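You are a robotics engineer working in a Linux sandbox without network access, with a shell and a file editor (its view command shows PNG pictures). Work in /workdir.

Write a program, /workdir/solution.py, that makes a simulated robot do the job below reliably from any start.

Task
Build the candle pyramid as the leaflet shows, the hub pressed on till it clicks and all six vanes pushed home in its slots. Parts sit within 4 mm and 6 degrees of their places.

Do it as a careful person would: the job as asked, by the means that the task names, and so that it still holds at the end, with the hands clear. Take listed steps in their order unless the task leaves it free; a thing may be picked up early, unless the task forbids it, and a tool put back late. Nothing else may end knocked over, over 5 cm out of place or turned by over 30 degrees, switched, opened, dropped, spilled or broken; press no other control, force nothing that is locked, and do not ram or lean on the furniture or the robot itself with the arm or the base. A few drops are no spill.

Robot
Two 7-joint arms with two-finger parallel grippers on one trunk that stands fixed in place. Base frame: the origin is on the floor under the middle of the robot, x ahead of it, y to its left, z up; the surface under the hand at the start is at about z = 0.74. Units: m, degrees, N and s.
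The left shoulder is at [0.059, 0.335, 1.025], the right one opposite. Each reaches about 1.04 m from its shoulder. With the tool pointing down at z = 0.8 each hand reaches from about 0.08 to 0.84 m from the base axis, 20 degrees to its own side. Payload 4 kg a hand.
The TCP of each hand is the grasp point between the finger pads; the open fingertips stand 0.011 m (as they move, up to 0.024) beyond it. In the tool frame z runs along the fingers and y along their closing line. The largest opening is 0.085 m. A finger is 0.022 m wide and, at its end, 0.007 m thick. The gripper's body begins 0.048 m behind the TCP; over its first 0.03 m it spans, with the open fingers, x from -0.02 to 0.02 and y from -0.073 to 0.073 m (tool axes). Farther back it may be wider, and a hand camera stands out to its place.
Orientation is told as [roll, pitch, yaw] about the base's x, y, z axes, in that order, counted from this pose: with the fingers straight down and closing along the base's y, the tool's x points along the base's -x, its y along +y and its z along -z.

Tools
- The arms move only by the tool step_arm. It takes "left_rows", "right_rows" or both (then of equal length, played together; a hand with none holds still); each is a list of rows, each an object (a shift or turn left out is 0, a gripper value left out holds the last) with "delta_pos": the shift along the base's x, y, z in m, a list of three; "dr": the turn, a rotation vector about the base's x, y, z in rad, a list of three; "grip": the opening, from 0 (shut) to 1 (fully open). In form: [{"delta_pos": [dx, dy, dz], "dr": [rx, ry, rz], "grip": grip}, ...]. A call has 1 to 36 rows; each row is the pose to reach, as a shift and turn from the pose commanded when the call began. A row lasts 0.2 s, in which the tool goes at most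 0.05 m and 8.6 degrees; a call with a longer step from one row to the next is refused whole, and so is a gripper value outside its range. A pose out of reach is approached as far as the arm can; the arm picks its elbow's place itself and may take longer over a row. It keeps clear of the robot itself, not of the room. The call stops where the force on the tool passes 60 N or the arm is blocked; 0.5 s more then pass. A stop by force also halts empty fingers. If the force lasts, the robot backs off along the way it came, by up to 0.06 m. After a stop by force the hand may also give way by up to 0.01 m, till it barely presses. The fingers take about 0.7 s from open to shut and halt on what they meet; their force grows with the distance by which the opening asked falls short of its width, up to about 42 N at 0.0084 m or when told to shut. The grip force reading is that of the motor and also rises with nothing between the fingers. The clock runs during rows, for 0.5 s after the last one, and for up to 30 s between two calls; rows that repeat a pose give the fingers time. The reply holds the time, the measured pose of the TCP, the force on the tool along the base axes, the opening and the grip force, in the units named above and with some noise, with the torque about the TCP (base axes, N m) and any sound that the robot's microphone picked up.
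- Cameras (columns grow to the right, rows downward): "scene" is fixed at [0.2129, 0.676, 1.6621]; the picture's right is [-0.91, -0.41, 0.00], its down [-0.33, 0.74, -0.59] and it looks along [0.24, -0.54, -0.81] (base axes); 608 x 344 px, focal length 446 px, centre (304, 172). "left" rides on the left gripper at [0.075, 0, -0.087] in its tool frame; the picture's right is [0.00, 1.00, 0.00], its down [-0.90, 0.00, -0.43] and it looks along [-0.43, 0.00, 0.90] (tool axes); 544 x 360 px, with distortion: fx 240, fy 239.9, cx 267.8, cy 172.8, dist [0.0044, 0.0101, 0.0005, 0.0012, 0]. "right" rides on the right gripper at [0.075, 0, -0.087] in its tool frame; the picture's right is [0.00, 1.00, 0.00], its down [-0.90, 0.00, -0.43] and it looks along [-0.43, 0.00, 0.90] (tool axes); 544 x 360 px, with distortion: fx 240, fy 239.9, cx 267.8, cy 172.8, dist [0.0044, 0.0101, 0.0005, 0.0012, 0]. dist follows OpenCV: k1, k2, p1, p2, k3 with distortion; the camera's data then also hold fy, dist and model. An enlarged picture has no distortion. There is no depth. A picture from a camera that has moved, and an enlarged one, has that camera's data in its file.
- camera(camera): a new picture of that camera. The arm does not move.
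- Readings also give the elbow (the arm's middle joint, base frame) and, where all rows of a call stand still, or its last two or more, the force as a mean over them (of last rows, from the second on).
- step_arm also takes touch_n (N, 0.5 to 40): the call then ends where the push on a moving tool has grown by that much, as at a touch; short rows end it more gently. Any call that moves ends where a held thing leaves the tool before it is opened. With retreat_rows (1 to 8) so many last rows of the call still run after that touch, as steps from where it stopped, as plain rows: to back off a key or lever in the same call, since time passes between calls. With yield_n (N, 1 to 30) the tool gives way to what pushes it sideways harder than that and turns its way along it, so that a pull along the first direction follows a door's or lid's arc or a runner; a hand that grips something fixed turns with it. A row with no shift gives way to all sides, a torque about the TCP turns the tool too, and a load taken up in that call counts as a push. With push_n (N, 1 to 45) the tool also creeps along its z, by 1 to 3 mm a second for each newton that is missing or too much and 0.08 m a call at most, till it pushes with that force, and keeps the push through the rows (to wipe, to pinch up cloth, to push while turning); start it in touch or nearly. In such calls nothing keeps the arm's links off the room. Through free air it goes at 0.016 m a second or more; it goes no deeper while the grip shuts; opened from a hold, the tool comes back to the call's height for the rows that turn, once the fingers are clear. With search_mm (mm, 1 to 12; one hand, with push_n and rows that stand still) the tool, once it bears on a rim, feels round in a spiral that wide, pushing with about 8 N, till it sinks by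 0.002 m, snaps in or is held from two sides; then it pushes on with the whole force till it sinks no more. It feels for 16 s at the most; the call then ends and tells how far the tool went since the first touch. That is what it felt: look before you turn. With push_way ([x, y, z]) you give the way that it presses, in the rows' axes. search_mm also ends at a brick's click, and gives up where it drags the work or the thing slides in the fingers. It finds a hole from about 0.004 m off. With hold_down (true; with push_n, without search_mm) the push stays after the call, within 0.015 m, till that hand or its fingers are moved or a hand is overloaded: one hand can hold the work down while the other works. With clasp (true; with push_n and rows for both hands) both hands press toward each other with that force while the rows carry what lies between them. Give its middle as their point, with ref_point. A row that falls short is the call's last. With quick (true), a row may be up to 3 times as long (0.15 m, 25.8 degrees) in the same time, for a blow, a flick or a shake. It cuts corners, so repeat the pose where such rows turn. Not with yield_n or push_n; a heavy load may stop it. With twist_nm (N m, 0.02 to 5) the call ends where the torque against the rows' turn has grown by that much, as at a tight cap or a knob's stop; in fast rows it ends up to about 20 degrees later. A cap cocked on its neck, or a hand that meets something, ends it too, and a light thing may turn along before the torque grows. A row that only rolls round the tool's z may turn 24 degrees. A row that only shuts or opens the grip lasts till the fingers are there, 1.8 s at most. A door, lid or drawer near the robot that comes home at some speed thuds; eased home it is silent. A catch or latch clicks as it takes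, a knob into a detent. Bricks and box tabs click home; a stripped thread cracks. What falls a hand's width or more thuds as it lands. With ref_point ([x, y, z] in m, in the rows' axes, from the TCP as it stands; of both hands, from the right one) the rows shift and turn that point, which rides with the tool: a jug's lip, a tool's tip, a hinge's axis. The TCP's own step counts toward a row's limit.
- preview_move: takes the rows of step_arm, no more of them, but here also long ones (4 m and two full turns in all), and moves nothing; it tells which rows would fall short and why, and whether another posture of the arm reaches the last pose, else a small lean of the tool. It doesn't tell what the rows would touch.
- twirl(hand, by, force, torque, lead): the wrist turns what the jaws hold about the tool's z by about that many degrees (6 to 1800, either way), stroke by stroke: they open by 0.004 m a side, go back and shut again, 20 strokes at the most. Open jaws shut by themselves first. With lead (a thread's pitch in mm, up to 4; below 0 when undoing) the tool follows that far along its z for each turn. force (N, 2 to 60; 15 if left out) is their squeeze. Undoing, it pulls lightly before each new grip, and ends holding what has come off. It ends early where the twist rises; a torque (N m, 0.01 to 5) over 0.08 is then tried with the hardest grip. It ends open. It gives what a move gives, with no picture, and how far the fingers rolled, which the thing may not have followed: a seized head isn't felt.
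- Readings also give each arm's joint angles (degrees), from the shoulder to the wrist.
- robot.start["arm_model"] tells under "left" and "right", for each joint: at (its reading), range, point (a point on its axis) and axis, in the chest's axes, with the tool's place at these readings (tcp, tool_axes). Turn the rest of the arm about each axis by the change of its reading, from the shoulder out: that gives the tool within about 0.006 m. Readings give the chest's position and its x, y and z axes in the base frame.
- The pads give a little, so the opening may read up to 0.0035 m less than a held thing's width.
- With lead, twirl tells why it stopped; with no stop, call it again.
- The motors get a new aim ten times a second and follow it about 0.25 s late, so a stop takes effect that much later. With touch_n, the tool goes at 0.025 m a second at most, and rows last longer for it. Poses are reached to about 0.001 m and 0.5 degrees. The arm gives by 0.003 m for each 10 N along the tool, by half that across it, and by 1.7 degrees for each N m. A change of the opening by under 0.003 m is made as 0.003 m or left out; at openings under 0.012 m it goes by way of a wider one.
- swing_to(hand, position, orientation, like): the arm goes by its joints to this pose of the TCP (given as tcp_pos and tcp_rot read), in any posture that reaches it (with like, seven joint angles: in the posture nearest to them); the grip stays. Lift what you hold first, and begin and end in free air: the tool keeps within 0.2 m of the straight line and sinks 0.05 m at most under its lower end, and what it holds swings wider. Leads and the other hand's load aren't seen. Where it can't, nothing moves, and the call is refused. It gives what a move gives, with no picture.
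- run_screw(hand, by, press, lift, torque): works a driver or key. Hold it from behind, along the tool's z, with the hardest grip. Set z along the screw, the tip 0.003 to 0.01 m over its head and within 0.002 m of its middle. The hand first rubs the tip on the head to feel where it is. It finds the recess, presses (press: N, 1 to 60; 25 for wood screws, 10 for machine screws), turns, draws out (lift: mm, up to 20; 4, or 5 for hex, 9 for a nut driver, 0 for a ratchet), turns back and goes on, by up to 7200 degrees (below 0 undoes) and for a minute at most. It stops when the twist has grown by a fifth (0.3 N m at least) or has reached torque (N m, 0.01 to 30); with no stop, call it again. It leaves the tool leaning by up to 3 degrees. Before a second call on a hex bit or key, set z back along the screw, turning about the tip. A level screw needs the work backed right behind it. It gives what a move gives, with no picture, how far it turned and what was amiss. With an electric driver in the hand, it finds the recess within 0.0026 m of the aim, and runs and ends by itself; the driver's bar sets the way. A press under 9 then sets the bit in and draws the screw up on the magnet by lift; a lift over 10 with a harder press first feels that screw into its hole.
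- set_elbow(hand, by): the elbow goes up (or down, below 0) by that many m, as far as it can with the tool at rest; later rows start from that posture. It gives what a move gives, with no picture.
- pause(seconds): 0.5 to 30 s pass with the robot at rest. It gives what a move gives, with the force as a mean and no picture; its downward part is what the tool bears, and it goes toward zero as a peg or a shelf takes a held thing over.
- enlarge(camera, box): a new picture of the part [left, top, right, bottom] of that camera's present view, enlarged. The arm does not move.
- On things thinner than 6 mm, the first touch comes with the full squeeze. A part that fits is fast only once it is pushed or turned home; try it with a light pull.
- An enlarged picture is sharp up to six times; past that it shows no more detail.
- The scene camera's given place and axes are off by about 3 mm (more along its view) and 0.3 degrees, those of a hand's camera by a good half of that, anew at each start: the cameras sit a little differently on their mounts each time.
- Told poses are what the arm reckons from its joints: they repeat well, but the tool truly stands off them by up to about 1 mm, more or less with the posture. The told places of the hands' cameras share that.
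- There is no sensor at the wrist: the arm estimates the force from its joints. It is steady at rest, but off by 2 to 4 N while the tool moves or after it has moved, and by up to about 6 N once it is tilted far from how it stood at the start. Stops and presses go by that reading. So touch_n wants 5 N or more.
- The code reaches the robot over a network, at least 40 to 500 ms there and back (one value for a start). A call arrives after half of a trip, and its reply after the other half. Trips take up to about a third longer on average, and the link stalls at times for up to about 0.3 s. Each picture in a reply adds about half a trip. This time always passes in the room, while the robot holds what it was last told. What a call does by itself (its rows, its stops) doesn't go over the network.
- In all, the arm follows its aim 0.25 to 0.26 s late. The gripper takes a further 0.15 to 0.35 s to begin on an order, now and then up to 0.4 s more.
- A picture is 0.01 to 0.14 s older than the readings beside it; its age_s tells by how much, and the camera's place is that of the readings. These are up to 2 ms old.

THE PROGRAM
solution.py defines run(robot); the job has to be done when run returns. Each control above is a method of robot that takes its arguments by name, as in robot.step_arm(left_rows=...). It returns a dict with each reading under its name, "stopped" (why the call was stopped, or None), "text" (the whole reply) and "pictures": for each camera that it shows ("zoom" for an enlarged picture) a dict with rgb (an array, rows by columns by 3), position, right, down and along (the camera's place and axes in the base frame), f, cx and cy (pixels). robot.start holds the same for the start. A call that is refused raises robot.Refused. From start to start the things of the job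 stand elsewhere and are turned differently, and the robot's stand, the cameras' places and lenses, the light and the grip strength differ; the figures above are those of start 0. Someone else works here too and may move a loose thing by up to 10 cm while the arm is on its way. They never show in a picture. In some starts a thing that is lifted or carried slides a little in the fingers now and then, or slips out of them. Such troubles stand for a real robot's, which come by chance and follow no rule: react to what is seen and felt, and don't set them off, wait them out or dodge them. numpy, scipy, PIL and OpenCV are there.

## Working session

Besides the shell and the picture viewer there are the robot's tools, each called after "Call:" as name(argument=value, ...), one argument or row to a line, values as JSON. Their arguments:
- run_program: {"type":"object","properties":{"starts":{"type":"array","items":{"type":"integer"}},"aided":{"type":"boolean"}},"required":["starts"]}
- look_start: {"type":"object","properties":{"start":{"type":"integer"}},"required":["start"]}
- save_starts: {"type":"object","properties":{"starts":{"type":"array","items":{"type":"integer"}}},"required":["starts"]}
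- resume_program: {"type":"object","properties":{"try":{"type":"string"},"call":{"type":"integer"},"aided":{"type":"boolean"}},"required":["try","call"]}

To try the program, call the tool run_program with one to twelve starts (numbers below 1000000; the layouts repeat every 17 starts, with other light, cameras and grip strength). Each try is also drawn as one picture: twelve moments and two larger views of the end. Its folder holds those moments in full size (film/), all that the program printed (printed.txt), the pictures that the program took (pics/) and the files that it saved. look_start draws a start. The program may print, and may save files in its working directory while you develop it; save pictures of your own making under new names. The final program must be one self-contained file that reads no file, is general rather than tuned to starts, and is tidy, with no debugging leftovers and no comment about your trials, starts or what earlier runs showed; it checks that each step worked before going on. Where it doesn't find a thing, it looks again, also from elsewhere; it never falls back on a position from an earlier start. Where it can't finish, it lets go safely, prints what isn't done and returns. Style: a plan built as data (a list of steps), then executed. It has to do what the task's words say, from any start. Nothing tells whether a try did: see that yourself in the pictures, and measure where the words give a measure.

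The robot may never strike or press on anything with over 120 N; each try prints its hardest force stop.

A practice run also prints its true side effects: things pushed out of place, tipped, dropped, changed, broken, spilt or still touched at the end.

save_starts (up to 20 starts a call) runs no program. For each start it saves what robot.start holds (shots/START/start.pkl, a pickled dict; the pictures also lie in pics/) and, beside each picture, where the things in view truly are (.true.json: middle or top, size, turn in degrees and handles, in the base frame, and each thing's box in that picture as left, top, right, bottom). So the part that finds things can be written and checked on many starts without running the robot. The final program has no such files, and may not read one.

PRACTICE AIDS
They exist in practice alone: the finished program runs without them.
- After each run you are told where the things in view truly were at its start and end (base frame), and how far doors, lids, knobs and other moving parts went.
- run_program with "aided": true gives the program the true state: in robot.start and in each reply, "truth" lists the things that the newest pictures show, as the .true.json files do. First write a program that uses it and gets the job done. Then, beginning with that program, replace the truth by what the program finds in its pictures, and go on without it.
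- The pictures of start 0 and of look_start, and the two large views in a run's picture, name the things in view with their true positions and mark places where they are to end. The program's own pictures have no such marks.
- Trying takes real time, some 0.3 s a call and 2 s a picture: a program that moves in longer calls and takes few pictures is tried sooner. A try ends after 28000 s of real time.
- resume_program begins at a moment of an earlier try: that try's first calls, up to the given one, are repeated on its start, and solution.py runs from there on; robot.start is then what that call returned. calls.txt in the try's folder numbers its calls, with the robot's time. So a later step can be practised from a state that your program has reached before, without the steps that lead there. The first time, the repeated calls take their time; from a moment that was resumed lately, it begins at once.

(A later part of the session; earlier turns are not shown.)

```bash
cd /workdir && cat src/s8_job.py
```

```text
# ---------------------------------------------------------------- building

PATIENCE = 10
# The push down on the hub that keeps the base from sliding off under it while a vane is pushed in.
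BEARING_DOWN = 18
# How far to the side of a slot's measured middle the tang is tried, one after the other.
PROBES = np.array([0, 1.1, -1.1, 2.1, -2.1, 0.5, -0.5]) * MM


def shifted_about(pose, *distances):
    return [moved(pose, [x, y, 0]) for distance in distances for x, y in ring(distance, int(distance / MM))]


class Handler(Planner):
    """Picks parts up, carries them and lets them go."""

    def holder(self):
        return next((arm for arm in self.arms if arm.held), None)

    @staticmethod
    def grasp_of(arm):
        return Grasp(inverse(arm.grip), arm.width)

    def onward(self, arm, step):
        """The way by which the arm can build in the part that it holds, if there is one. A vane has to be held by its faces."""
        if step.kind == "vane" and arm.width > GRASPS["vane"][0].width:
            return None
        return self.way_to_seat(arm, step, self.grasp_of(arm), *self.choices(step, arm.held), arm.pose, arm.joints)

    def fetch(self, step):
        """Picks up a part for the step, a stray one first, and returns the arm that holds it."""
        parts = [thing for thing in self.things if thing.kind == step.kind and not thing.built]
        for part in parts:
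            if not part.sure:
                self.inspect(part)
        strays, kept = [part for part in parts if not part.host], [part for part in parts if part.host]
        planners = self.direct_plans, self.relay_plans, self.shift_plans
        for group, planner in itertools.product([[stray] for stray in strays] + [kept] * bool(kept), planners):
            plans = [plan for arm in self.arms for plan in itertools.islice(planner(arm, step, group), 2)]
            if plans:
                _, arm, part, grasp = min(plans, key=lambda plan: plan[0])
                self.park(self.other(arm))
                self.grasp(arm, part, grasp)
                part.origin = part.pose
                self.slide(arm, moved(arm.pose, UP * LIFT), stride=0.008)
                self.check_hold(arm)
                return arm
            if step.kind == "vane" and group != kept and planner == planners[-1]:
                self.drag(group[0])
        (strays or kept)[0].sure = False
        raise Trouble(f"no grasp of the {step.kind} is free")

    def drag(self, vane):
        """Draws a vane that no grasp can get at into the open, if there is a way, and has the step begun anew then."""
        plans = [plan for arm in self.arms for plan in itertools.islice(self.drag_plans(arm, vane), 3)]
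        if plans:
            _, arm, tool, by = min(plans, key=lambda plan: plan[0])
            self.park(self.other(arm))
            self.set_fingers(arm, 0)
            self.travel(arm, backed(tool, APPROACH))
            self.slide(arm, backed(tool, 0.01))
            self.slide(arm, moved(tool, -UP * 0.003), stride=0.003, touch_n=6)
            self.step({arm: [moved(arm.pose, by * share) for share in np.linspace(0, 1, 14)]}, push_n=7, push_way=[0, 0, -1])
            vane.pose, vane.sure = moved(vane.pose, by), False
            self.slide(arm, moved(arm.pose, UP * LIFT))
            raise Trouble("the vane has to be grasped anew")

    def grasp(self, arm, part, grasp):
        self.set_fingers(arm, grasp.width + grasp.room)
        self.travel(arm, backed(part.pose @ grasp.pose, APPROACH))
        loose = freedom([2.5, 2.5, 1], [2, 2, 2], shift(*part.middle()))
        part.sure = self.measure(part, [self.look(arm, part.corners())], loose, 0.007)
        if not part.sure:
            (part.host or part).sure = False
            raise Trouble(f"the {part.kind} is not where it was")
        tool = part.pose @ grasp.pose
        self.slide(arm, backed(tool, 0.6 * APPROACH))
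        if self.slide(arm, tool, touch_n=10) and length(arm.pose[:3, 3] - tool[:3, 3]) > 0.003:
            part.sure = False
            self.slide(arm, backed(tool, APPROACH))
            raise Trouble(f"something is in the way of the fingers at the {part.kind}")
        if grasp.sink:
            self.slide(arm, moved(tool, -UP * grasp.sink))
        self.set_fingers(arm, 0)
        arm.held, arm.grip, arm.width, part.host = part, inverse(grasp.pose), grasp.width, None
        self.check_hold(arm)

    @staticmethod
    def holds(arm):
        return max(arm.width - 0.009, 0.0012) < arm.opening < arm.width + 0.006

    def check_hold(self, arm):
        if not self.holds(arm):
            raise Trouble(f"the {arm.held.kind} is not in the fingers")

    def let_go(self, arm):
        """Opens the fingers a little and draws them back."""
        arm.held = None
        self.set_fingers(arm, arm.opening + ROOM_TO_LET_GO)
        self.slide(arm, backed(arm.pose, APPROACH))

    def find_in_hand(self, arm, views):
        """Measures how the held part sits in the fingers, in which it may have slid or swung."""
        part, pads = arm.held, backed(arm.pose, -0.012)
        slips = [moved(pads @ turn("y", swing) @ inverse(pads) @ part.pose, -UP * slip * MM)
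                 for swing, slip in itertools.product(sorted(range(-45, 46, 9), key=abs), (0, 9, 18))]
        firm = freedom([1, 0.4, 1], [0.7, 0.6, 1], pads) if part.kind in ("post", "candle") else None
        if not self.measure(part, views, freedom([2.5, 0.5, 2.5], [1.5, 4, 2], pads), 0.007, slips, firm):
            raise Trouble(f"the {part.kind} is not seen in the fingers")

    def hand_over(self, giver, step):
        """Passes the held part to the other hand and returns that arm, or else lays it down for a new grasp."""
        part, taker = giver.held, self.other(giver)
        self.park(taker)
        self.find_in_hand(giver, [self.look(giver, part.corners())])
        meeting = self.meeting(giver, step, part, self.grasp_of(giver), giver.pose, giver.joints)
        if not meeting:
            self.set_down(giver)
            raise Trouble(f"the {part.kind} has to be grasped anew")
        self.play(giver, meeting[1])
        self.check_hold(giver)
        self.find_in_hand(giver, [self.look(giver, part.corners())])
        self.grasp(taker, part, meeting[0])
        self.let_go(giver)
        self.park(giver)
        return taker

    def go_to_seat(self, arm, step, seats, things):
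        """Carries the held part in front of the best of the seats, and returns that."""
        way = self.way_to_seat(arm, step, self.grasp_of(arm), seats, things, arm.pose, arm.joints, ahead=False)
        if not way:
            raise Trouble(f"there is no free way for the {step.kind}")
        self.play(arm, way[1])
        self.check_hold(arm)
        return way[0]

    def bring(self, arm, step, seats, things, sight):
        """Goes in front of a seat and sights it, anew if the part turns out to have slid, and returns the seat."""
        for _ in range(4):
            seat, grip = self.go_to_seat(arm, step, seats, things), arm.grip
            sight(seat)
            by, rotation = between(grip, arm.grip)
            if length(by) < 0.006 and length(rotation) < 0.07:
                return seat
        raise Trouble(f"the {step.kind} keeps sliding in the fingers")

    def set_down(self, arm):
        """Lays the held part on a free place of the table."""
        part = arm.held
        place = self.go_to_seat(arm, Step(part.kind, None, [], 0.01, 0), self.spare_places(arm), self.without(part))
        self.slide(arm, place @ inverse(arm.grip), stride=0.005, touch_n=6)
        part.sure = False
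        self.let_go(arm)


class Stacker(Handler):
    """Builds in the parts that go in from above."""

    @staticmethod
    def play_of(host):
        if host.kind == "base":
            return freedom([2, 2, 0.5], [0.1, 0.1, 1], host.pose)
        return freedom([1, 1, 0.5], [2, 2, 5], host.pose)

    def true_up(self, turntable):
        """Measures how the turntable is turned and how it leans."""
        views, start = self.look_round(turntable, 0.005), aligned(turntable.pose, UP)
        match = fit_turned("turntable", start, views, lambda pose: self.play_of(turntable), self.without(turntable), 0.006)
        if match.quality < SEEN:
            self.first("base").sure = False
            raise Trouble("the turntable is not where it was")
        self.relocate(turntable, match.pose)
        cross = self.first("cross")
        if cross.built:
            self.measure(cross, views, freedom([1, 1, 1], [0.5, 0.5, 1], cross.pose))

    def sight(self, arm, host, seat, twice):
        """Measures the held part and what takes it in one picture, and in one of the other hand's where that helps."""
        part, base = arm.held, self.first("base")
        around = carry(host.pose @ seat, [(x, y, 0.01) for x, y in ring(0.08 if part.kind in ("turntable", "cross") else 0.05, 8)])
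        corners = part.corners()
        views = [self.look(arm, np.r_[corners[corners[:, 2] < corners[:, 2].min() + 0.1], around])]
        if twice or abs(unit(views[0].camera[:3, 3] - part.middle()) @ part.pose[:3, 2]) > 0.9:
            views = self.peer(self.other(arm), part, 0.04, views)
            self.park(self.other(arm))
        self.find_in_hand(arm, views)
        if part.kind == "hub":
            cross = self.first("cross")
            match = fit(cross.shape, cross.pose, views, freedom([2, 2, 0.5], [0.3, 0.3, 1], cross.pose), self.without(cross))
            base.sure = match.quality >= SEEN
            self.relocate(base, moved(base.pose, base.sure * (match.pose - cross.pose)[:3, 3]))
        else:
            base.sure = self.measure(host, views, self.play_of(host), 0.005, shifted_about(host.pose, 0.007))
        if not base.sure:
            raise Trouble(f"the {host.kind} is not where it was")

    def thread(self, arm, tool):
        """Slips the cross over the tip of the shaft and leads it down to the posts."""
        turntable, cross = self.first("turntable"), arm.held
        self.measure(turntable, [self.look(arm, turntable.corners())], self.play_of(turntable))
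        tip = carry(turntable.pose, UP * SHAFT_TOP * MM)
        over = moved(tool, tip - carry(tool @ arm.grip, cross.shape.middle) + UP * CROSS_TOP * MM / 2)
        self.slide(arm, moved(over, UP * 0.004))
        return not (self.slide(arm, moved(over, -UP * 0.008), stride=0.003, touch_n=6)
                    or self.slide(arm, moved(tool, UP * 0.016), stride=0.005, touch_n=8))

    def lower(self, arm, step, seat, feel):
        """Lowers the held part into its seat, and tells whether it got there.

        If told to feel, it feels round for the seat, and is content with a part that has entered and can sink by itself.
        """
        tool = self.seat_pose(step, seat) @ inverse(arm.grip)
        if not (self.thread(arm, tool) if step.kind == "cross" else self.steer(arm, moved(tool, UP * (step.depth + 0.004)), touch_n=10)):
            return False
        self.heard = ""
        self.slide(arm, moved(tool, UP * (-0.006 if step.force else 0.0005)), stride=0.003, touch_n=8)
        self.check_hold(arm)
        note("touch", step.kind, (arm.pose[:3, 3] - tool[:3, 3]) / MM)
        entered = (TENON * MM if step.kind == "cross" else step.depth) - 0.005
        if feel and (arm.pose - tool)[2, 3] > entered:
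            self.step({arm: [arm.pose] * 8}, push_n=10, push_way=[0, 0, -1], search_mm=3)
        if (arm.pose - tool)[2, 3] > (entered if feel else min(entered, 0.006)):
            return False
        place = arm.pose
        for force in (20, 28, 36, 45, 45) if step.kind == "hub" else [step.force] * (step.force > 0):
            if "snap" not in self.heard:
                self.step({arm: [moved(place, UP * (arm.pose - place)[2, 3])] * 8}, push_n=force, push_way=[0, 0, -1])
                note("pushed", step.kind, force, (arm.pose[:3, 3] - tool[:3, 3]) / MM, self.heard)
        self.slide(arm, moved(place, UP * (arm.pose - place)[2, 3]))
        if step.kind == "hub" and "snap" not in self.heard:
            self.flaws.append("the hub's click")
        return feel or step.kind == "hub" or (arm.pose - tool)[2, 3] < 0.0035

    def build_in(self, arm, step):
        """Sets the held part into a seat from above, lets go, and checks that it sits there."""
        part, host = arm.held, self.first(step.host)
        for attempt in range(4):
            seat = self.bring(arm, step, *self.choices(step, part), lambda seat: self.sight(arm, host, seat, attempt % 2))
            if self.lower(arm, step, seat, feel=attempt > 0):
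                views = [self.look(arm, part.corners())]
                if not step.force:
                    self.measure(part, views, freedom([1.5] * 3, [1.5, 6, 1.5], backed(arm.pose, -0.012)), 0.007)
                if step.force or length((part.pose - host.pose @ seat)[:3, 3]) < 0.0035:
                    break
            self.slide(arm, moved(arm.pose, UP * (step.depth + HOVER - (part.pose - host.pose @ seat)[2, 3])), stride=0.008)
        else:
            raise Trouble(f"the {step.kind} does not go into its seat")
        self.let_go(arm)
        views.append(self.look(arm, part.corners()))
        part.pose = host.pose @ seat
        loose = freedom([0.7, 0.7, 2], [1.5, 1.5, 2], part.pose)
        part.sure = self.measure(part, views[1:], loose) or self.measure(part, self.look_round(part, 0.01), loose)
        note("left at", show(inverse(host.pose @ seat) @ part.pose))
        if not part.sure:
            raise Trouble(f"the {step.kind} does not sit in its seat")
        part.host, part.built = host, True


class Builder(Stacker):
    """Fits the vanes, works through the plan, and sets right what goes wrong."""

    def __init__(self, robot):
        super().__init__(robot)
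        self.anchor, self.unladen, self.aside, self.flaws = None, 0.0, 0.3 * MM, []

    def gauge_hub(self, views, loose, strays=(0.006,)):
        """Measures the hub. Where it stands farther out than the shaft's play lets it, the base has slid."""
        hub, base, before = self.first("hub"), self.first("base"), self.first("hub").pose
        if not self.measure(hub, views, loose, 0.007, shifted_about(before, *strays)):
            base.sure = False
            raise Trouble("the hub is not where it was")
        pose, off = hub.pose, (hub.pose - self.first("cross").pose)[:3, 3] * [1, 1, 0]
        self.relocate(hub, before)
        self.relocate(base, moved(base.pose, unit(off) * max(length(off) - SHAFT_PLAY * MM, 0)))
        self.turn_rotor_to(pose)

    def gauge_rotor(self, arm):
        """Measures the hub with the vanes that it has, however it has turned."""
        hub, *vanes = self.rotor()
        self.relocate(hub, upright(*hub.pose[:3, 3], heading(hub.pose[:3, 0])))
        blades = [solid for vane in vanes for solid in vane_solids(inverse(hub.pose) @ vane.pose)]
        views = [self.look(arm, carry(hub.pose, [(x, y, 0.013) for x, y in ring(0.12 if vanes else 0.04, 12)]))]
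        self.gauge_hub(views, freedom([2, 2, 0.5], [0.5, 0.5, 1], hub.pose), (0.006, 0.014, 0.022))
< truncated lines 286-316 >
...irst, last, int(abs(last - first) / 6.5) + 2)[1:]
            return [axis @ turn("z", yaw) @ inverse(axis) @ rest for yaw in yaws]

        yaw, stroke = 0, degrees / max(strokes, 1)
        first = -stroke if arm.follow(arm.joints, arc(0, -stroke)) else 0
        for _ in range(strokes):
            self.step({arm: arc(yaw, first)})
            self.set_fingers(arm, KNOB - 0.003)
            self.step({arm: arc(first, first + stroke)})
            self.turn_rotor_to(hub.pose @ turn("z", stroke))
            self.set_fingers(arm, KNOB + ROOM_TO_LET_GO)
            yaw = first + stroke
        self.step({arm: arc(yaw, 0)})

    def sight_hub(self, vane):
        """Measures the hub in a picture of each hand, and returns these."""
        hub = self.first("hub")
        views = [self.look(arm, np.r_[hub.corners(), vane.corners()]) for arm in self.arms]
        self.gauge_hub(views, freedom([2, 2, 1], [1, 1, 3], hub.pose))
        return views

    def standing_out(self, vane, seat):
        """Measures how far a vane that is at its slot, or in it, is from home. One that is let go shows how the hub is turned."""
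        views, hub, best = self.sight_hub(vane), self.first("hub"), None
        for yaw in (0, -5, 5, -10, 10, -15, 15) if vane.built else (0,):
            for out in (0, 6, 12, 18) if not best or best.quality < WELL_SEEN else ():
                pose = hub.pose @ turn("z", yaw) @ seat @ shift(out * MM)
                match = fit(vane.shape, pose, views, freedom([2.5, 1, 1], [2, 3, 3], pose @ shift(0.01)), self.without(vane), 0.01)
                best = match if not best or match.quality > best.quality else best
        if best.quality < SEEN:
            raise Trouble("the vane is not at its slot")
        if vane.built:
            self.turn_rotor_to(hub.pose @ turn("z", heading(best.pose[:3, 0]) - heading((hub.pose @ seat)[:3, 0])))
        self.relocate(vane, best.pose)
        note("vane rel", (inverse(hub.pose @ seat) @ vane.pose)[:3, 3] / MM, np.degrees(between(np.eye(4), inverse(hub.pose @ seat) @ vane.pose)[1]), "%.2f" % best.quality, "yaw %.1f" % heading(hub.pose[:3, 0]))
        return (inverse(hub.pose @ seat) @ vane.pose)[0, 3]

    def strayed(self, holder):
        """How far to the side the hand on the hub is from where it took hold."""
        return (holder.pose - self.anchor)[:3, 3] * [1, 1, 0]

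    def bear_down(self, holder, force):
        """Has the hand on the hub press down that hard."""
        for _ in range(3):
            missing = np.clip(force - (holder.force[2] - self.unladen), -20, 20)
            if abs(missing) > 5:
                self.step({holder: [moved(holder.pose, -UP * missing * 0.45 * MM * share) for share in (0.25, 0.5, 0.75, 1)]})

    def press(self, arm, goal, way, limit):
        """Drives a hand toward the goal till it pushes that hard, while the other one keeps the hub in its place.

        Both arms give under the push, so they are steered against that, and are then let back together.
        The pushing hand yields to a force from the side. Returns the push that was reached.
        """
        holder, calm = self.other(arm), arm.force
        rest, given = holder.pose, {hand: np.zeros(6) for hand in self.arms}
        for _ in range(30):
            target, strayed = moved(goal, (holder.pose - rest)[:3, 3]), self.strayed(holder)
            left, push = (target - arm.pose)[:3, 3] @ way, (calm - arm.force) @ way
            note("press", "%.1f mm %.1f N" % (left / MM, push), "side %.1f" % length(np.cross(calm - arm.force, way)), "hub", strayed / MM, "down %.0f" % (holder.force[2] - self.unladen))
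            if left < 0.001 or push > limit:
                break
            side, stride = arm.force - calm + push * way, min(left, 0.003)
            back = strayed * (length(strayed) > 0.0007) + way * stride / 2 * (push > 5)
            aims = {arm: moved(target, unit(side) * 0.0005 * max(length(side) - 2.5, 0) - way * (left - stride)),
                    holder: moved(rest, (holder.pose - rest)[:3, 3] - back) if length(back) else holder.pose}
            if self.step({hand: [aim] * 2 for hand, aim in aims.items()})["stopped"]:
                given = {hand: np.zeros(6) for hand in self.arms}
                break
            for hand, aim in aims.items():
                given[hand] += np.concatenate(between(hand.pose, aim))
        if push > 4:
            back = np.r_[self.strayed(holder), 0, 0, 0]
            self.step({hand: [moved(hand.pose, *np.split(-(given[hand] + back) * share, 2)) for share in np.linspace(0.2, 1, 5)]
                       for hand in self.arms})
        note("eased", arm.force - calm, holder.force, (holder.pose - self.anchor)[:3, 3] / MM)
        self.bear_down(holder, BEARING_DOWN)
        return push

    def find_slot(self, arm, step, seat):
        """Feels for the slot with the held vane under a light push, and returns how far from home it is then."""
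        vane, out = arm.held, self.way_out(step, seat)
        try:
            for aside in self.aside + PROBES:
                front = seat @ shift(step.depth + 0.0025, 0, aside)
                for _ in range(3):
                    if length((vane.pose - self.seat_pose(step, front))[:3, 3]) > 0.0008:
                        self.steer(arm, self.seat_pose(step, front) @ inverse(arm.grip))
                        self.find_in_hand(arm, self.sight_hub(vane))
                note("TRY", aside / MM, (inverse(self.seat_pose(step, seat)) @ vane.pose)[:3, 3] / MM)
                for force in (10, 19):
                    self.press(arm, self.seat_pose(step, front) @ shift(-0.011) @ inverse(arm.grip), -out, force)
                    self.check_hold(arm)
                    left = self.standing_out(vane, seat)
                    if left < step.depth - 0.005:
                        self.aside = (self.aside + (inverse(self.seat_pose(step, seat)) @ vane.pose)[2, 3]) / 2 + 0.1 * MM
                        return left
                    if left > step.depth - 0.002:
                        break
            raise Trouble("the vane does not go into its slot")
        except Trouble:
            self.slide(arm, moved(arm.pose, out * 0.025))
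            raise

    def push_home(self, arm, step, seat, left):
        """Pushes the vane on as far as the grip bears, and then by its end with the shut fingers."""
        vane, out, flaw = arm.held, self.way_out(step, seat), "a vane's last millimetres"
        self.press(arm, moved(arm.pose, -out * (left + 0.004)), -out, 29)
        arm.held, vane.host, vane.built, vane.pose = None, self.first("hub"), True, self.seat_pose(step, seat)
        self.flaws.append(flaw)
        self.set_fingers(arm, arm.width + ROOM_TO_LET_GO)
        self.slide(arm, moved(arm.pose, out * 0.065))
        left = self.standing_out(vane, seat)
        self.set_fingers(arm, 0)
        for attempt, force in enumerate(step.force + np.array([0, 8, 8, 8])):
            route = self.route(arm, *vane.pose @ shift(0.008) @ np.roll(PUSHERS, -attempt, axis=0))
            if not route:
                break
            self.play(arm, route)
            push = self.press(arm, moved(arm.pose, -vane.pose[:3, 0] * (left + 0.022)), -vane.pose[:3, 0], force)
            self.slide(arm, moved(arm.pose, vane.pose[:3, 0] * 0.02))
            left = self.standing_out(vane, seat)
            if push > 0.8 * force and left < (0.0015 if attempt else 0.0008):
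                break
        vane.pose = self.seat_pose(step, seat)
        if left < 0.002:
            self.flaws.remove(flaw)

    def slot_in(self, arm, step):
        """One hand turns a free slot toward the other and holds the hub, while that one pushes its vane home."""
        hub, vane, holder, way = self.first("hub"), arm.held, self.other(arm), self.onward(arm, step)
        if not way:
            raise Trouble("there is no free way for the vane")
        if arm.sign * arm.pose[1, 3] < 0:
            self.park(arm)
        station = heading(self.way_out(step, way[0]))
        self.take_knob(holder, self.counter_hold(arm, step, way[0])[1])
        turns = [(wrapped(station - heading(self.way_out(step, seat))), seat) for seat in self.free_seats(step)]
        degrees, slot = min(turns, key=lambda option: abs(option[0]))
        self.turn_rotor(holder, degrees)
        self.set_fingers(holder, 0)
        self.unladen = holder.force[2]
        try:
            self.bear_down(holder, BEARING_DOWN)
            self.anchor = holder.pose
            self.gauge_hub([self.look(holder, hub.corners())], freedom([1.5, 1.5, 0.5], [0.5, 0.5, 3], hub.pose))
            seat = self.bring(arm, step, [slot @ own for own in SYMMETRIES["vane"]], self.without(vane),
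                              lambda seat: self.find_in_hand(arm, self.sight_hub(vane)))
            self.push_home(arm, step, seat, self.find_slot(arm, step, seat))
        finally:
            self.bear_down(holder, 0)
            self.let_go(holder)

    def line_up(self):
        """Turns the finished rotor till the figures stand in line with two posts, as the leaflet shows them."""
        holds = {arm: self.on_knob(arm, range(0, 360, 30)) for arm in self.arms}
        arm = min(holds, key=lambda arm: holds[arm][0])
        self.park(self.other(arm))
        self.park(arm)
        self.take_knob(arm, holds[arm][1])
        self.turn_rotor(arm, wrapped(heading(self.first("base").pose[:3, 0]) - heading(self.first("turntable").pose[:3, 0]), 90))
        self.let_go(arm)
        self.gauge_rotor(arm)

    def look_over(self):
        """Checks from all round that the parts still sit where they were built in."""
        fence, views = Thing("fence", self.first("base").pose, Shape([Lathe("wood", [(0, 125), (250, 145)])])), []
        for arm in self.arms:
            self.park(arm)
        self.things.append(fence)
        try:
            for arm in self.arms:
                views = self.peer(arm, fence, 0, self.peer(arm, fence, 0, views))
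                self.park(arm)
        finally:
            self.things.remove(fence)
        self.measure(self.first("turntable"), views, self.play_of(self.first("turntable")))
        for part in [thing for thing in self.things if thing.kind in ("tree", "skep", "candle", "vane") and views]:
            if self.is_gone(part, views) and self.is_gone(part, self.look_round(part, 0.02)):
                self.things.remove(part)
                raise Trouble(f"a {part.kind} has left its seat")

    def is_gone(self, part, views):
        """Whether the views show the place of a built part without it, however its carrier has turned."""
        axis = part.host.pose
        for yaw in sorted(range(-20, 21, 4), key=abs) if part.kind != "candle" else (0,):
            pose = axis @ turn("z", yaw) @ inverse(axis) @ part.pose
            match = fit(part.shape, pose, views, freedom([2] * 3, [2] * 3, pose), self.without(part), 0.007)
            note("audit", part.kind, yaw, "%.2f" % match.quality, match.count)
            if match.quality > 0.27 or match.count < 60:
                return False
        return True

    # ---- the whole job

    def to_do(self):
        """The steps of the plan that are not done."""
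        built = collections.Counter(thing.kind for thing in self.things if thing.built)
        return [step for k, step in enumerate(PLAN) if [other.kind for other in PLAN[:k]].count(step.kind) >= built[step.kind]]

    def take_stock(self):
        """Looks for the base or a tray that may have been moved, and for the parts that have gone astray."""
        missing = collections.Counter(step.kind for step in PLAN) - collections.Counter(thing.kind for thing in self.things)
        doubtful = [thing for thing in self.things if thing.kind in FURNITURE and not thing.sure]
        views = self.overview() if missing or doubtful else []
        for thing in doubtful:
            self.locate(thing, views)
        for kind in missing.elements():
            self.spot(kind, views)

    def give_up_on(self, part):
        """A part that slipped out close to where it was picked up is looked for there first; else it is struck from the model."""
        if part.origin is not None and length((part.pose - part.origin)[:3, 3]) < 0.06:
            part.pose, part.sure, part.origin = part.origin, False, None
        else:
            self.things.remove(part)

    def recover(self, laid_down):
        """Takes note of a lost part, lays down a held one of the given kinds, and takes both hands out of the way."""
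        for arm in self.arms:
            if arm.held:
                self.set_fingers(arm, 0)
                if not self.holds(arm) or self.other(arm).held:
                    part, arm.held = arm.held, None
                    if self.other(arm).held is not part:
                        self.give_up_on(part)
        for arm in sorted(self.arms, key=lambda arm: bool(arm.held)):
            if arm.held and arm.held.kind in laid_down:
                self.set_down(arm)
            elif not arm.held and arm.opening < WIDEST - 0.02:
                self.set_fingers(arm, arm.opening + ROOM_TO_LET_GO)
            self.park(arm)

    def carry_out(self, step):
        self.take_stock()
        if step.host == "turntable":
            self.true_up(self.first("turntable"))
        arm = self.holder() or self.fetch(step)
        if not self.onward(arm, step):
            arm = self.hand_over(arm, step)
        (self.slot_in if step.host == "hub" else self.build_in)(arm, step)

    def work(self):
        """Works through the plan till it is done, or till one step has failed too often."""
        failures, trouble = collections.Counter(), None
        while failures[len(self.to_do())] < PATIENCE:
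            stage = len(self.to_do())
            self.failures = failures[stage]
            try:
                if trouble:
                    self.recover(set(RESTS) - {"vane"} if self.failures % 4 == 0 else ())
                trouble = None
                if not self.surveyed:
                    self.survey()
                elif stage:
                    self.carry_out(self.to_do()[0])
                else:
                    self.take_stock()
                    self.line_up()
                    self.look_over()
                    return
            except Trouble as latest:
                trouble = latest
                failures[stage] += 1
        print(f"Given up: {trouble}.")

    def finish(self):
        """Leaves the hands empty and clear."""
        for _ in range(3):
            with contextlib.suppress(Trouble):
                return self.recover(RESTS)


def run(robot):
    builder = Builder(robot)
    builder.work()
    builder.finish()
    left = collections.Counter(step.kind for step in builder.to_do())
    if left or builder.flaws:
        print("Not done:", ", ".join([f"{count} x {kind}" for kind, count in left.items()] + builder.flaws))
```

```bash
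cd /workdir && sed -n 284,318p src/s8_job.py
```

```text
        views = [self.look(arm, carry(hub.pose, [(x, y, 0.013) for x, y in ring(0.12 if vanes else 0.04, 12)]))]
        self.gauge_hub(views, freedom([2, 2, 0.5], [0.5, 0.5, 1], hub.pose), (0.006, 0.014, 0.022))
        shape, telling, reach = (Shape(blades), vanes, 0.007) if vanes else (TURNS["hub"][0], [hub], 0.003)
        loose, span = freedom([0.5] * 3, [0.5, 0.5, 2.5], hub.pose), 180 if 0 < len(vanes) < 6 else 30
        fits = {yaw: fit(shape, hub.pose @ turn("z", yaw), views, loose, self.without(*telling), reach) for yaw in range(-span, span, 6)}
        yaw = max(fits, key=lambda yaw: max(fits[yaw].quality - 0.25, 0.01) * fits[yaw].count * (1 - min(abs(yaw), 60) / 400))
        self.turn_rotor_to(fits[yaw].pose)

    def turn_rotor_to(self, pose):
        """Moves the hub in the model, and turns the turntable along."""
        hub, turntable = self.first("hub"), self.first("turntable")
        self.relocate(turntable, turntable.pose @ turn("z", heading(pose[:3, 0]) - heading(hub.pose[:3, 0])))
        self.relocate(hub, pose)

    def take_knob(self, arm, hold):
        """Brings the open fingers round the hub's knob."""
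        hub = self.first("hub")
        offset = hold[:3, 3] - hub.pose[:3, 3]
        self.set_fingers(arm, KNOB + ROOM_TO_GRASP)
        self.travel(arm, backed(hold, 0.06))
        self.gauge_rotor(arm)
        hold = moved(hold, hub.pose[:3, 3] + offset - hold[:3, 3])
        self.slide(arm, backed(hold, 0.03))
        if self.slide(arm, hold, touch_n=8) and (arm.pose - hold)[2, 3] > 0.003:
            raise Trouble("something is in the way of the fingers at the hub")

    def turn_rotor(self, arm, degrees):
        """Turns the hub by its knob, stroke by stroke, and leaves the open fingers as they stood."""
        hub, rest, strokes = self.first("hub"), arm.pose, int(np.ceil(abs(degrees) / 65)) * (abs(degrees) > 3)
        axis = shift(*hub.pose[:3, 3])

        def arc(first, last):
            yaws = np.linspace(first, last, int(abs(last - first) / 6.5) + 2)[1:]
            return [axis @ turn("z", yaw) @ inverse(axis) @ rest for yaw in yaws]
```

```bash
cd /workdir && cat src/s7_plan.py
```

```text
# ---------------------------------------------------------------- grasps and seats

APPROACH, LIFT, HOVER = 0.07, 0.035, 0.02
ROOM_TO_GRASP, ROOM_TO_LET_GO = 0.018, 0.01

Grasp = collections.namedtuple("Grasp", "pose width cost room sink", defaults=[0.0, ROOM_TO_GRASP, 0.0])
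Step = collections.namedtuple("Step", "kind host seats depth force")


def along_axis(height, width, depth, leans, cost=0.0):
    """Grasps across a round part at a height of its axis, which lies that deep beyond the TCP.

    Those cost more in which the hand's camera sees the part end on.
    """
    return [Grasp(backed(shift(0, 0, height * MM) @ leaning(0, lean), depth * MM), width * MM,
                  cost + abs(lean) / 45 + 1.5 * (15 < lean < 65)) for lean in leans]


def by_faces(x, y, slope, cost=0.0):
    """A grasp of a vane by its faces, from its wide end's side and with the camera toward the tang."""
    pose = shift(x * MM, y * MM, 0) @ turn("z", slope - 90) @ turn("x", -90) @ FINGERS_DOWN
    return Grasp(backed(pose, 5 * MM), 3 * MM, cost)


def on_tips(yaw, lean, opening):
    """The tool's pose in which the lowest corner of its fingertips is at the origin."""
    return leaning(yaw, lean) @ shift(np.sign(lean) * 11 * MM, 0, -fingertip(opening))


def by_edges(pose):
    """Grasps of a vane that lies about flat, with a level closing line. The fingertips sink on till they bear."""
    roll = np.degrees(np.arctan2(pose[2, 1], pose[2, 2]))
    level, slant = turn("x", -roll), np.radians(wrapped(roll, 180))
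    return [Grasp(level @ shift(x * MM, 0, -width / 2 * MM * abs(np.sin(slant))) @ on_tips(yaw, lean, width * MM),
                  width * MM, cost + abs(lean) / 6, sink=0.004)
            for x, width, cost in ((10, 10, 0), (42, 31, 0.5), (94, 47, 3)) if abs(slant) < 1
            for yaw in (0, 180) for lean in (0, -12, 12, -25, 25)]


SLANTS = (-75, -60, -45, -30, -20, 20, 30, 45, 60, 75)
GRASPS = {
    "turntable": along_axis(165, 6, 10, (0, -20, 20)) + along_axis(120, 6, 14, (-60, -45, 45, 60), 1),
    "tree": along_axis(49, 32, 10, SLANTS) + along_axis(49, 32, 18, SLANTS, 1.5),
    "skep": along_axis(18, 29, 14, SLANTS) + along_axis(17, 29, 18, SLANTS, 0.5) + along_axis(22, 28, 18, SLANTS, 1.5),
    "post": along_axis(144, 17, 5, (0,)) + along_axis(110, 14, 21, (-60, 60, 75, 90), 1),
    "candle": along_axis(48, 14, 10, (0, -12, -24, 12)) + along_axis(50, 14, 22, (-75, -60, 60, 75), 1),
    "cross": [Grasp(backed(shift(0, 0, 5.5 * MM) @ leaning(45, 0), depth * MM), 44 * MM, cost)
              for depth, cost in ((13, 0), (18, 1))],
    "hub": along_axis(34.5, 18, 14, (0,)) + along_axis(38, 18, 16, (-60, -45, 45, 60), 1),
    "vane": [by_faces(84, 14, 50), by_faces(86, 13, 38, 0.5), by_faces(82, 14, 62, 0.5), by_faces(86, 15, 74, 2),
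             by_faces(90, 16, 84, 3)],
}

# Poses of the shut fingers with their side at a vane's end, the surest first.
PUSHERS = [by_faces(VANE_LENGTH, 0, slope).pose @ shift(-10.5 * MM, 0, -13 * MM) for slope in (81, 77, 72, 66, 60, 50)]

# Holds on the knob of the hub once it is on. Leaning, a hand reaches farther.
KNOB = 18 * MM
HOLDS = [hold for lean in (0, -12, 12, -24) for hold in along_axis(34.5 + abs(lean) / 5, KNOB / MM, 14, (lean,), abs(lean) / 30)]

# Grasps that only serve to lift a part that lies awkwardly, for the other hand or for a better place.
LIFTS = {
    "turntable": along_axis(90, 6, 18, (-90, -70, 70, 90)),
    "tree": along_axis(49, 32, 16, (0, -95, 95, -120, 120)) + along_axis(20, 14, 21, (-105, -85, 85, 105)),
    "skep": along_axis(22, 28, 17, (0, -95, 95, -120, 120)),
    "post": along_axis(70, 14, 21, (-90, 90)),
    "candle": along_axis(16, 14, 22, (-90, 90)),
    "hub": along_axis(11, 62, 8, (-135, -110, -90, 90, 110, 135, 160, 180)),
    "cross": [],
}


def lifts(kind, pose):
    return by_edges(pose) if kind == "vane" else LIFTS[kind]


ROUND = [turn("z", yaw) for yaw in range(0, 360, 15)]


def both_ends(poses, height):
    return poses + [pose @ shift(0, 0, height * MM) @ turn("x", 180) for pose in poses]


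# The turns that leave the grasped place of a part as it was.
SYMMETRIES = {"post": both_ends(ROUND, POST_LENGTH), "cross": both_ends(ROUND[::6], CROSS_TOP),
              "vane": both_ends(ROUND[:1], 0)}


def round_seats(radius, count, first, height):
    return [shift(x * MM, y * MM, height * MM) for x, y in ring(radius, count, first)]


POST_FOOT = POST_SOCKET_TOP - TENON
FIGURE_SEATS = round_seats(FIGURE_CIRCLE, 2, 0, FIGURE_SOCKET_TOP - PEG)

# The leaflet's steps: the part, what takes it, its seats there, how deep it goes in, and the push that sends it home.
PLAN = [
    Step("turntable", "base", round_seats(0, 1, 0, BEARING_TOP - DISC_LOW), DISC_LOW * MM, 10),
    Step("tree", "turntable", FIGURE_SEATS, PEG * MM, 0),
    Step("skep", "turntable", FIGURE_SEATS, PEG * MM, 0),
    *4 * [Step("post", "base", round_seats(POST_CIRCLE, 4, 0, POST_FOOT), TENON * MM, 15)],
    Step("cross", "base", round_seats(0, 1, 0, POST_FOOT + POST_LENGTH - TENON), 48 * MM, 15),
    *4 * [Step("candle", "base", round_seats(CUP_CIRCLE, 4, 45, 18), 16 * MM, 10)],
    Step("hub", "turntable", round_seats(0, 1, 0, SHAFT_TOP - 18), 18 * MM, 45),
    *6 * [Step("vane", "hub", [slot_frame(k) @ shift(-SLOT_DEPTH * MM) for k in range(6)], SLOT_DEPTH * MM, 33)],
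]


def cheapest_clear(arm, tools, costs, openings, ways_out, things):
    """Yields the indices and costs of tool poses at which the hand is clear, as well as on its ways out."""
    costs = costs + arm.strain(tools)
    order = [k for k in np.argsort(costs) if costs[k] < 12]
    for first in range(0, len(order), 60):
        batch = order[first:first + 60]
        spheres = np.concatenate([placed(np.array([tools[k], *ways_out(k)]), hand_spheres(openings[k])) for k in batch])
        gap = gaps(spheres, things).reshape(len(batch), -1).min(axis=1)
        found = sorted(zip(costs[batch] + 2 * (1 - gap / 0.008).clip(0), batch, gap))
        yield from ((k, cost) for cost, k, room in found if room > 0.0005)


class Planner(Cell):
    """Chooses grasps, seats and routes."""

    def seat_pose(self, step, seat):
        return self.first(step.host).pose @ seat if step.host else seat

    def room_at(self, spots, part):
        """How far a part is from all that rises above each of the spots."""
        others = np.concatenate([carry(thing.pose, thing.shape.surface(0.02)[0]) for thing in self.without(part)])
        return cdist(spots[:, :2], others[others[:, 2] > spots[0, 2], :2]).min(axis=1) - part.shape.reach

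    def spare_places(self, holder):
        """Poses in which a held part may be laid on the table: away from all else, and where it is easy to grasp anew."""
        spots = np.c_[self.room.corner + self.rng.uniform(0.08, TABLE_SIZE - 0.08, (500, 2)), np.full(500, TABLE)]
        part, room = holder.held, self.room_at(spots, holder.held)
        step, turns = next(step for step in PLAN if step.kind == part.kind), SYMMETRIES.get(part.kind, ROUND)
        rolls = [turn("x", roll) for roll in range(0, 360, 15)] if part.kind == "vane" else turns
        others = [grasp._replace(cost=8) for grasp in lifts(part.kind, np.eye(4))]
        laying = [(holder, roll @ inverse(holder.grip), 0) for roll in rolls]
        taking = [(arm, own @ grasp.pose, grasp.cost) for arm in self.arms for grasp in self.usable(arm, step, part) + others for own in turns]

        def effort(poses, holds):
            return np.min([np.full(len(poses), 30)] + [arm.strain(poses @ hold) + cost for arm, hold, cost in holds
                                                       if (poses[0] @ hold)[2, 2] < -0.6], axis=0)

        places = []
        for tilt in RESTS[part.kind]:
            rest = standing(turn("y", tilt) @ shift(*-part.shape.middle), part.shape, TABLE)
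            poses = np.array([upright(x, y, 0, self.rng.uniform(0, 360)) @ rest for x, y, _ in spots])
            costs = effort(poses, laying) + effort(poses, taking) - 25 * room.clip(None, 0.16) + 100 * (room < 0.04)
            places += [standing(pose @ roll, part.shape, TABLE) for pose in poses[np.argsort(costs)[:15]] for roll in rolls]
        return places

    def free_seats(self, step):
        host = self.first(step.host)
        taken = [thing.pose[:3, 3] for thing in self.things if thing.built and thing.host is host and thing.kind != "turntable"]
        return [seat for seat in step.seats if all(length((host.pose @ seat)[:3, 3] - place) > 0.008 for place in taken)]

    def rotor(self):
        """The hub and the vanes in it."""
        return [self.first("hub")] + [thing for thing in self.things if thing.built and thing.kind == "vane"]

    def on_knob(self, arm, yaws):
        """The cost and the pose of a hand's easiest hold on the hub at one of the yaws."""
        holds = np.array([upright(*self.first("hub").pose[:3, 3], yaw) @ hold.pose for yaw in yaws for hold in HOLDS])
        costs = np.tile([hold.cost for hold in HOLDS], len(yaws)) + arm.strain(backed(holds, APPROACH))
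        return costs.min(), holds[costs.argmin()]

    def counter_hold(self, arm, step, seat):
        """The cost and the pose of the other hand's hold on the hub, with a finger behind the knob as this one pushes."""
        return self.on_knob(self.other(arm), [heading(self.way_out(step, seat)) + 90])

    def partner(self, arm, step, seat):
        """The other arm's body as it will be when this one comes to a seat, if it can get there."""
        other = self.other(arm)
        if step.host != "hub":
            return other.parked
        hold = self.counter_hold(arm, step, seat)[1]
        near = backed(hold, APPROACH)
        route = find_route(other, other.park, np.radians(PARK_JOINTS), near, hand_spheres(2 * KNOB), self.things, arm.parked)
        followed = route and self.can_follow(other, route.joints, [near, hold])
        return other.body_at(hold, followed[0]) if followed else None

    def way_out(self, step, seat):
        """The direction in which a part comes out of its seat."""
        return (self.first("hub").pose @ seat)[:3, 0] if step.host == "hub" else UP

    def placements(self, arm, step, grasp, seats, things):
        """Yields the seats, with their costs, at which the hand is clear while it holds a part so."""
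        tools, costs = self.seat_pose(step, np.array(seats)) @ grasp.pose, np.zeros(len(seats))
        if step.host == "hub":
            costs = 0.5 * np.array([self.counter_hold(arm, step, seat)[0] for seat in seats])

        def ways_out(k):
            return [moved(tools[k], self.way_out(step, seats[k]) * (step.depth + HOVER) * share) for share in (0.5, 1)] + [
                backed(tools[k], APPROACH * share) for share in (0.3, 0.6, 1)]

        openings = np.full(len(tools), grasp.width + ROOM_TO_LET_GO)
        for k, cost in cheapest_clear(arm, tools, costs, openings, ways_out, things):
            yield seats[k], cost

    def choices(self, step, part):
        """All ways in which a part may sit, and what is then in the way.

        The hub can be turned to suit a vane. The base is filled from the far side.
        """
        if step.kind == "vane":
            return [yaw @ step.seats[0] @ own for yaw in ROUND for own in SYMMETRIES["vane"]], self.without(part, *self.rotor()[1:])
        turns = {"turntable": ROUND[::6], "hub": ROUND[::4]}.get(step.kind) or SYMMETRIES.get(step.kind, ROUND)
        seats = sorted(self.free_seats(step), key=lambda seat: -self.seat_pose(step, seat)[0, 3])
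        return [seat @ own for seat in (seats[:1] if step.host == "base" else seats) for own in turns], self.without(part)

    def way_to_seat(self, arm, step, grasp, seats, things, start, joints, ahead=True):
        """The seat for a part held so, the route to the pose in front of it, and their cost.

        Planning ahead, the other arm is taken to be where it will be by then, and the hub's other slots to be filled.
        """
        outline = np.r_[hand_spheres(grasp.width), load_spheres(SHAPES[step.kind], inverse(grasp.pose))]
        if ahead and step.host == "hub":
            start, joints = arm.park, np.radians(PARK_JOINTS)
        for seat, cost in itertools.islice(self.placements(arm, step, grasp, seats, things), 6):
            tool = self.seat_pose(step, seat) @ grasp.pose
            hover = moved(tool, self.way_out(step, seat) * (step.depth + HOVER))
            other = self.partner(arm, step, seat) if ahead else self.other(arm).body()
            beside = [Thing("vane", self.seat_pose(step, yaw @ seat)) for yaw in ROUND[4::4] if ahead and step.host == "hub"]
            route = other is not None and find_route(arm, start, joints, hover, outline, things + beside, other)
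            if (route and between_bodies(placed(tool[None], hand_spheres(grasp.width)), other)[0] > 0
                    and self.can_follow(arm, route.joints, [hover, tool, backed(tool, APPROACH)])):
                return seat, route, cost + route.cost
        return None

    def can_follow(self, arm, joints, corners):
        """The joint angles after straight moves from corner to corner, if the arm can make them."""
        followed = arm.follow(joints, np.concatenate([path(a, b) for a, b in zip(corners, corners[1:])]))
        return followed if followed and gaps(followed[1], self.things).min() > 0 else None

    def usable(self, arm, step, part):
        """The grasps of a part, each with the cost of building it in so."""
        grasps = []
        for grasp in GRASPS[step.kind]:
            _, cost = next(self.placements(arm, step, grasp, *self.choices(step, part)), (None, 20))
            grasps.append(grasp._replace(cost=grasp.cost + cost))
        return grasps

    def picks(self, arm, parts, grasps, tries=12):
        """Yields the cost, the part, the grasp and the arm's pose and joint angles for ways to lift one of the parts."""
        grasps = grasps + [grasp._replace(cost=grasp.cost + 2, room=ROOM_TO_GRASP / 2) for grasp in grasps]
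        options = [(part, grasp._replace(pose=own @ grasp.pose))
                   for grasp in grasps for part in parts for own in SYMMETRIES.get(part.kind, ROUND)]
        tools = np.array([part.pose @ grasp.pose for part, grasp in options])
        costs, openings = np.array([(grasp.cost, grasp.width + grasp.room) for _, grasp in options]).T
        costs += self.rng.uniform(0, min(self.failures, 2), len(costs))

        def ways_out(k):
            return [backed(tools[k], APPROACH * share) for share in (0.3, 0.6, 1)] + [moved(tools[k], UP * LIFT)]

        for k, cost in itertools.islice(cheapest_clear(arm, tools, costs, openings, ways_out, self.things), tries):
            near, lifted = backed(tools[k], APPROACH), moved(tools[k], UP * LIFT)
            route = find_route(arm, arm.pose, arm.joints, near, hand_spheres(openings[k]), self.things, self.other(arm).parked)
            after = route and self.can_follow(arm, route.joints, [near, tools[k], lifted])
            if after:
                yield cost + route.cost, *options[k], lifted, after[0]

    def direct_plans(self, arm, step, parts):
        """Yields ways to grasp one of the parts from which the same hand can build it in."""
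        for cost, part, grasp, lifted, joints in self.picks(arm, parts, self.usable(arm, step, parts[0])):
            onward = self.way_to_seat(arm, step, grasp, *self.choices(step, part), lifted, joints)
            if onward:
                across = step.host == "hub" and arm.sign * lifted[1, 3] < -0.1
                yield cost + onward[2] + 4 * across, arm, part, grasp

    def relay_plans(self, arm, step, parts):
        """Yields ways to lift one of the parts from which the other hand can take it over."""
        for cost, part, grasp, lifted, joints in self.picks(arm, parts, GRASPS[step.kind] + lifts(step.kind, parts[0].pose)):
            meeting = self.meeting(arm, step, part, grasp, lifted, joints)
            if meeting:
                yield cost + meeting[2], arm, part, grasp

    def shift_plans(self, arm, step, parts):
        """Yields ways to lift one of the parts at all."""
        for cost, part, grasp, _, _ in self.picks(arm, parts, GRASPS[step.kind] + lifts(step.kind, parts[0].pose), 50):
            yield cost, arm, part, grasp

    def drag_plans(self, arm, vane):
        """Yields ways to draw a flat vane into the open under the shut fingertips: the cost, the arm, its pose and the shift."""
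        top = inverse(vane.pose) @ shift(*carry(vane.pose, [0.065, 0, 0]) + UP * 0.003)
        touches = [Grasp(top @ on_tips(yaw, lean, 0), 0, abs(lean) / 20, 0) for yaw in range(0, 360, 30) for lean in (0, -20, 20, -40, 40)]
        shifts = np.array([(x, y, 0) for distance in (0.03, 0.06, 0.09) for x, y in ring(distance, 16)])
        ends = vane.middle() + shifts
        costs = (np.min([[arm.strain((shift(*end) @ leaning(yaw, 0))[None])[0] for end in ends] for yaw in (0, 90)], axis=0)
                 + 20 * ~self.room.on_table(ends, 0.09) - 40 * self.room_at(ends, vane).clip(None, 0.1) + self.rng.random(len(ends)))
        for cost, _, touch, lifted, joints in self.picks(arm, [vane], touches):
            tool, outline = vane.pose @ touch.pose, np.r_[hand_spheres(0), load_spheres(vane.shape, inverse(touch.pose))]
            for k in np.argsort(costs)[:30]:
                way = np.array([moved(tool, shifts[k] * share + UP * 0.002) for share in np.linspace(0.15, 1, 12)])
                if gaps(placed(way, outline), self.without(vane)).min() > 0 and self.can_follow(arm, joints, [lifted, tool, way[-1]]):
                    yield cost + costs[k], arm, tool, shifts[k]
                    break

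    def meeting(self, giver, step, part, held, start, joints):
        """The other hand's grasp of a held part, the route to where the hands meet, and their cost."""
        taker, things, rng = self.other(giver), self.without(part), np.random.default_rng(0)
        in_the_way = placed(held.pose[None], np.r_[hand_spheres(held.width), hand_spheres(held.width + ROOM_TO_LET_GO)])[0]
        grasps = [grasp._replace(pose=own @ grasp.pose) for grasp in self.usable(taker, step, part) if grasp.cost < 12
                  for own in SYMMETRIES.get(step.kind, ROUND)[::1 if step.kind == "vane" else 3]]
        grasps = [grasp for grasp in grasps if all(
            between_bodies(placed(backed(grasp.pose, back)[None], hand_spheres(grasp.width + room)), in_the_way)[0] > 0.004
            for back, room in ((0, 0), (0, grasp.room), (APPROACH / 2, grasp.room), (APPROACH, grasp.room)))]
        if not grasps:
            return None
        poses = spins(Rotation.random(3000, rng).as_rotvec())
        poses[:, :3, 3] = rng.uniform([0.35, -0.3, 0.92], [0.6, 0.3, 1.15], (len(poses), 3))
        above_base = np.linalg.norm(poses[:, :2, 3] - self.first("base").pose[:2, 3], axis=1) < 0.2
        costs = np.array([taker.strain(poses @ grasp.pose) + grasp.cost for grasp in grasps])
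        totals = costs.min(axis=0) + giver.strain(poses @ held.pose) + above_base + 3 * poses[:, 2, 3]
        outline = np.r_[hand_spheres(held.width), load_spheres(part.shape, inverse(held.pose))]
        for k in np.argsort(totals)[:10]:
            grasp, offer = grasps[costs[:, k].argmin()], poses[k] @ held.pose
            tool = poses[k] @ grasp.pose
            route = find_route(giver, start, joints, offer, outline, things, taker.parked)
            if not route or gaps(placed(np.array([offer]), outline), things)[0] < 0.02:
                continue
            body = np.r_[placed(offer[None], outline)[0], giver.link_spheres(giver.posture(route.joints)[1][None])[0]]
            way = find_route(taker, taker.park, np.radians(PARK_JOINTS), backed(tool, APPROACH),
                             hand_spheres(grasp.width + ROOM_TO_GRASP), things, body)
            if (way and gaps(placed(tool[None], hand_spheres(WIDEST)), things)[0] > 0.02
                    and self.can_follow(taker, way.joints, [backed(tool, APPROACH), tool])
                    and self.can_follow(giver, route.joints, [offer, backed(offer, APPROACH)])):
                return grasp, route, totals[k] + route.cost + way.cost
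        return None
```

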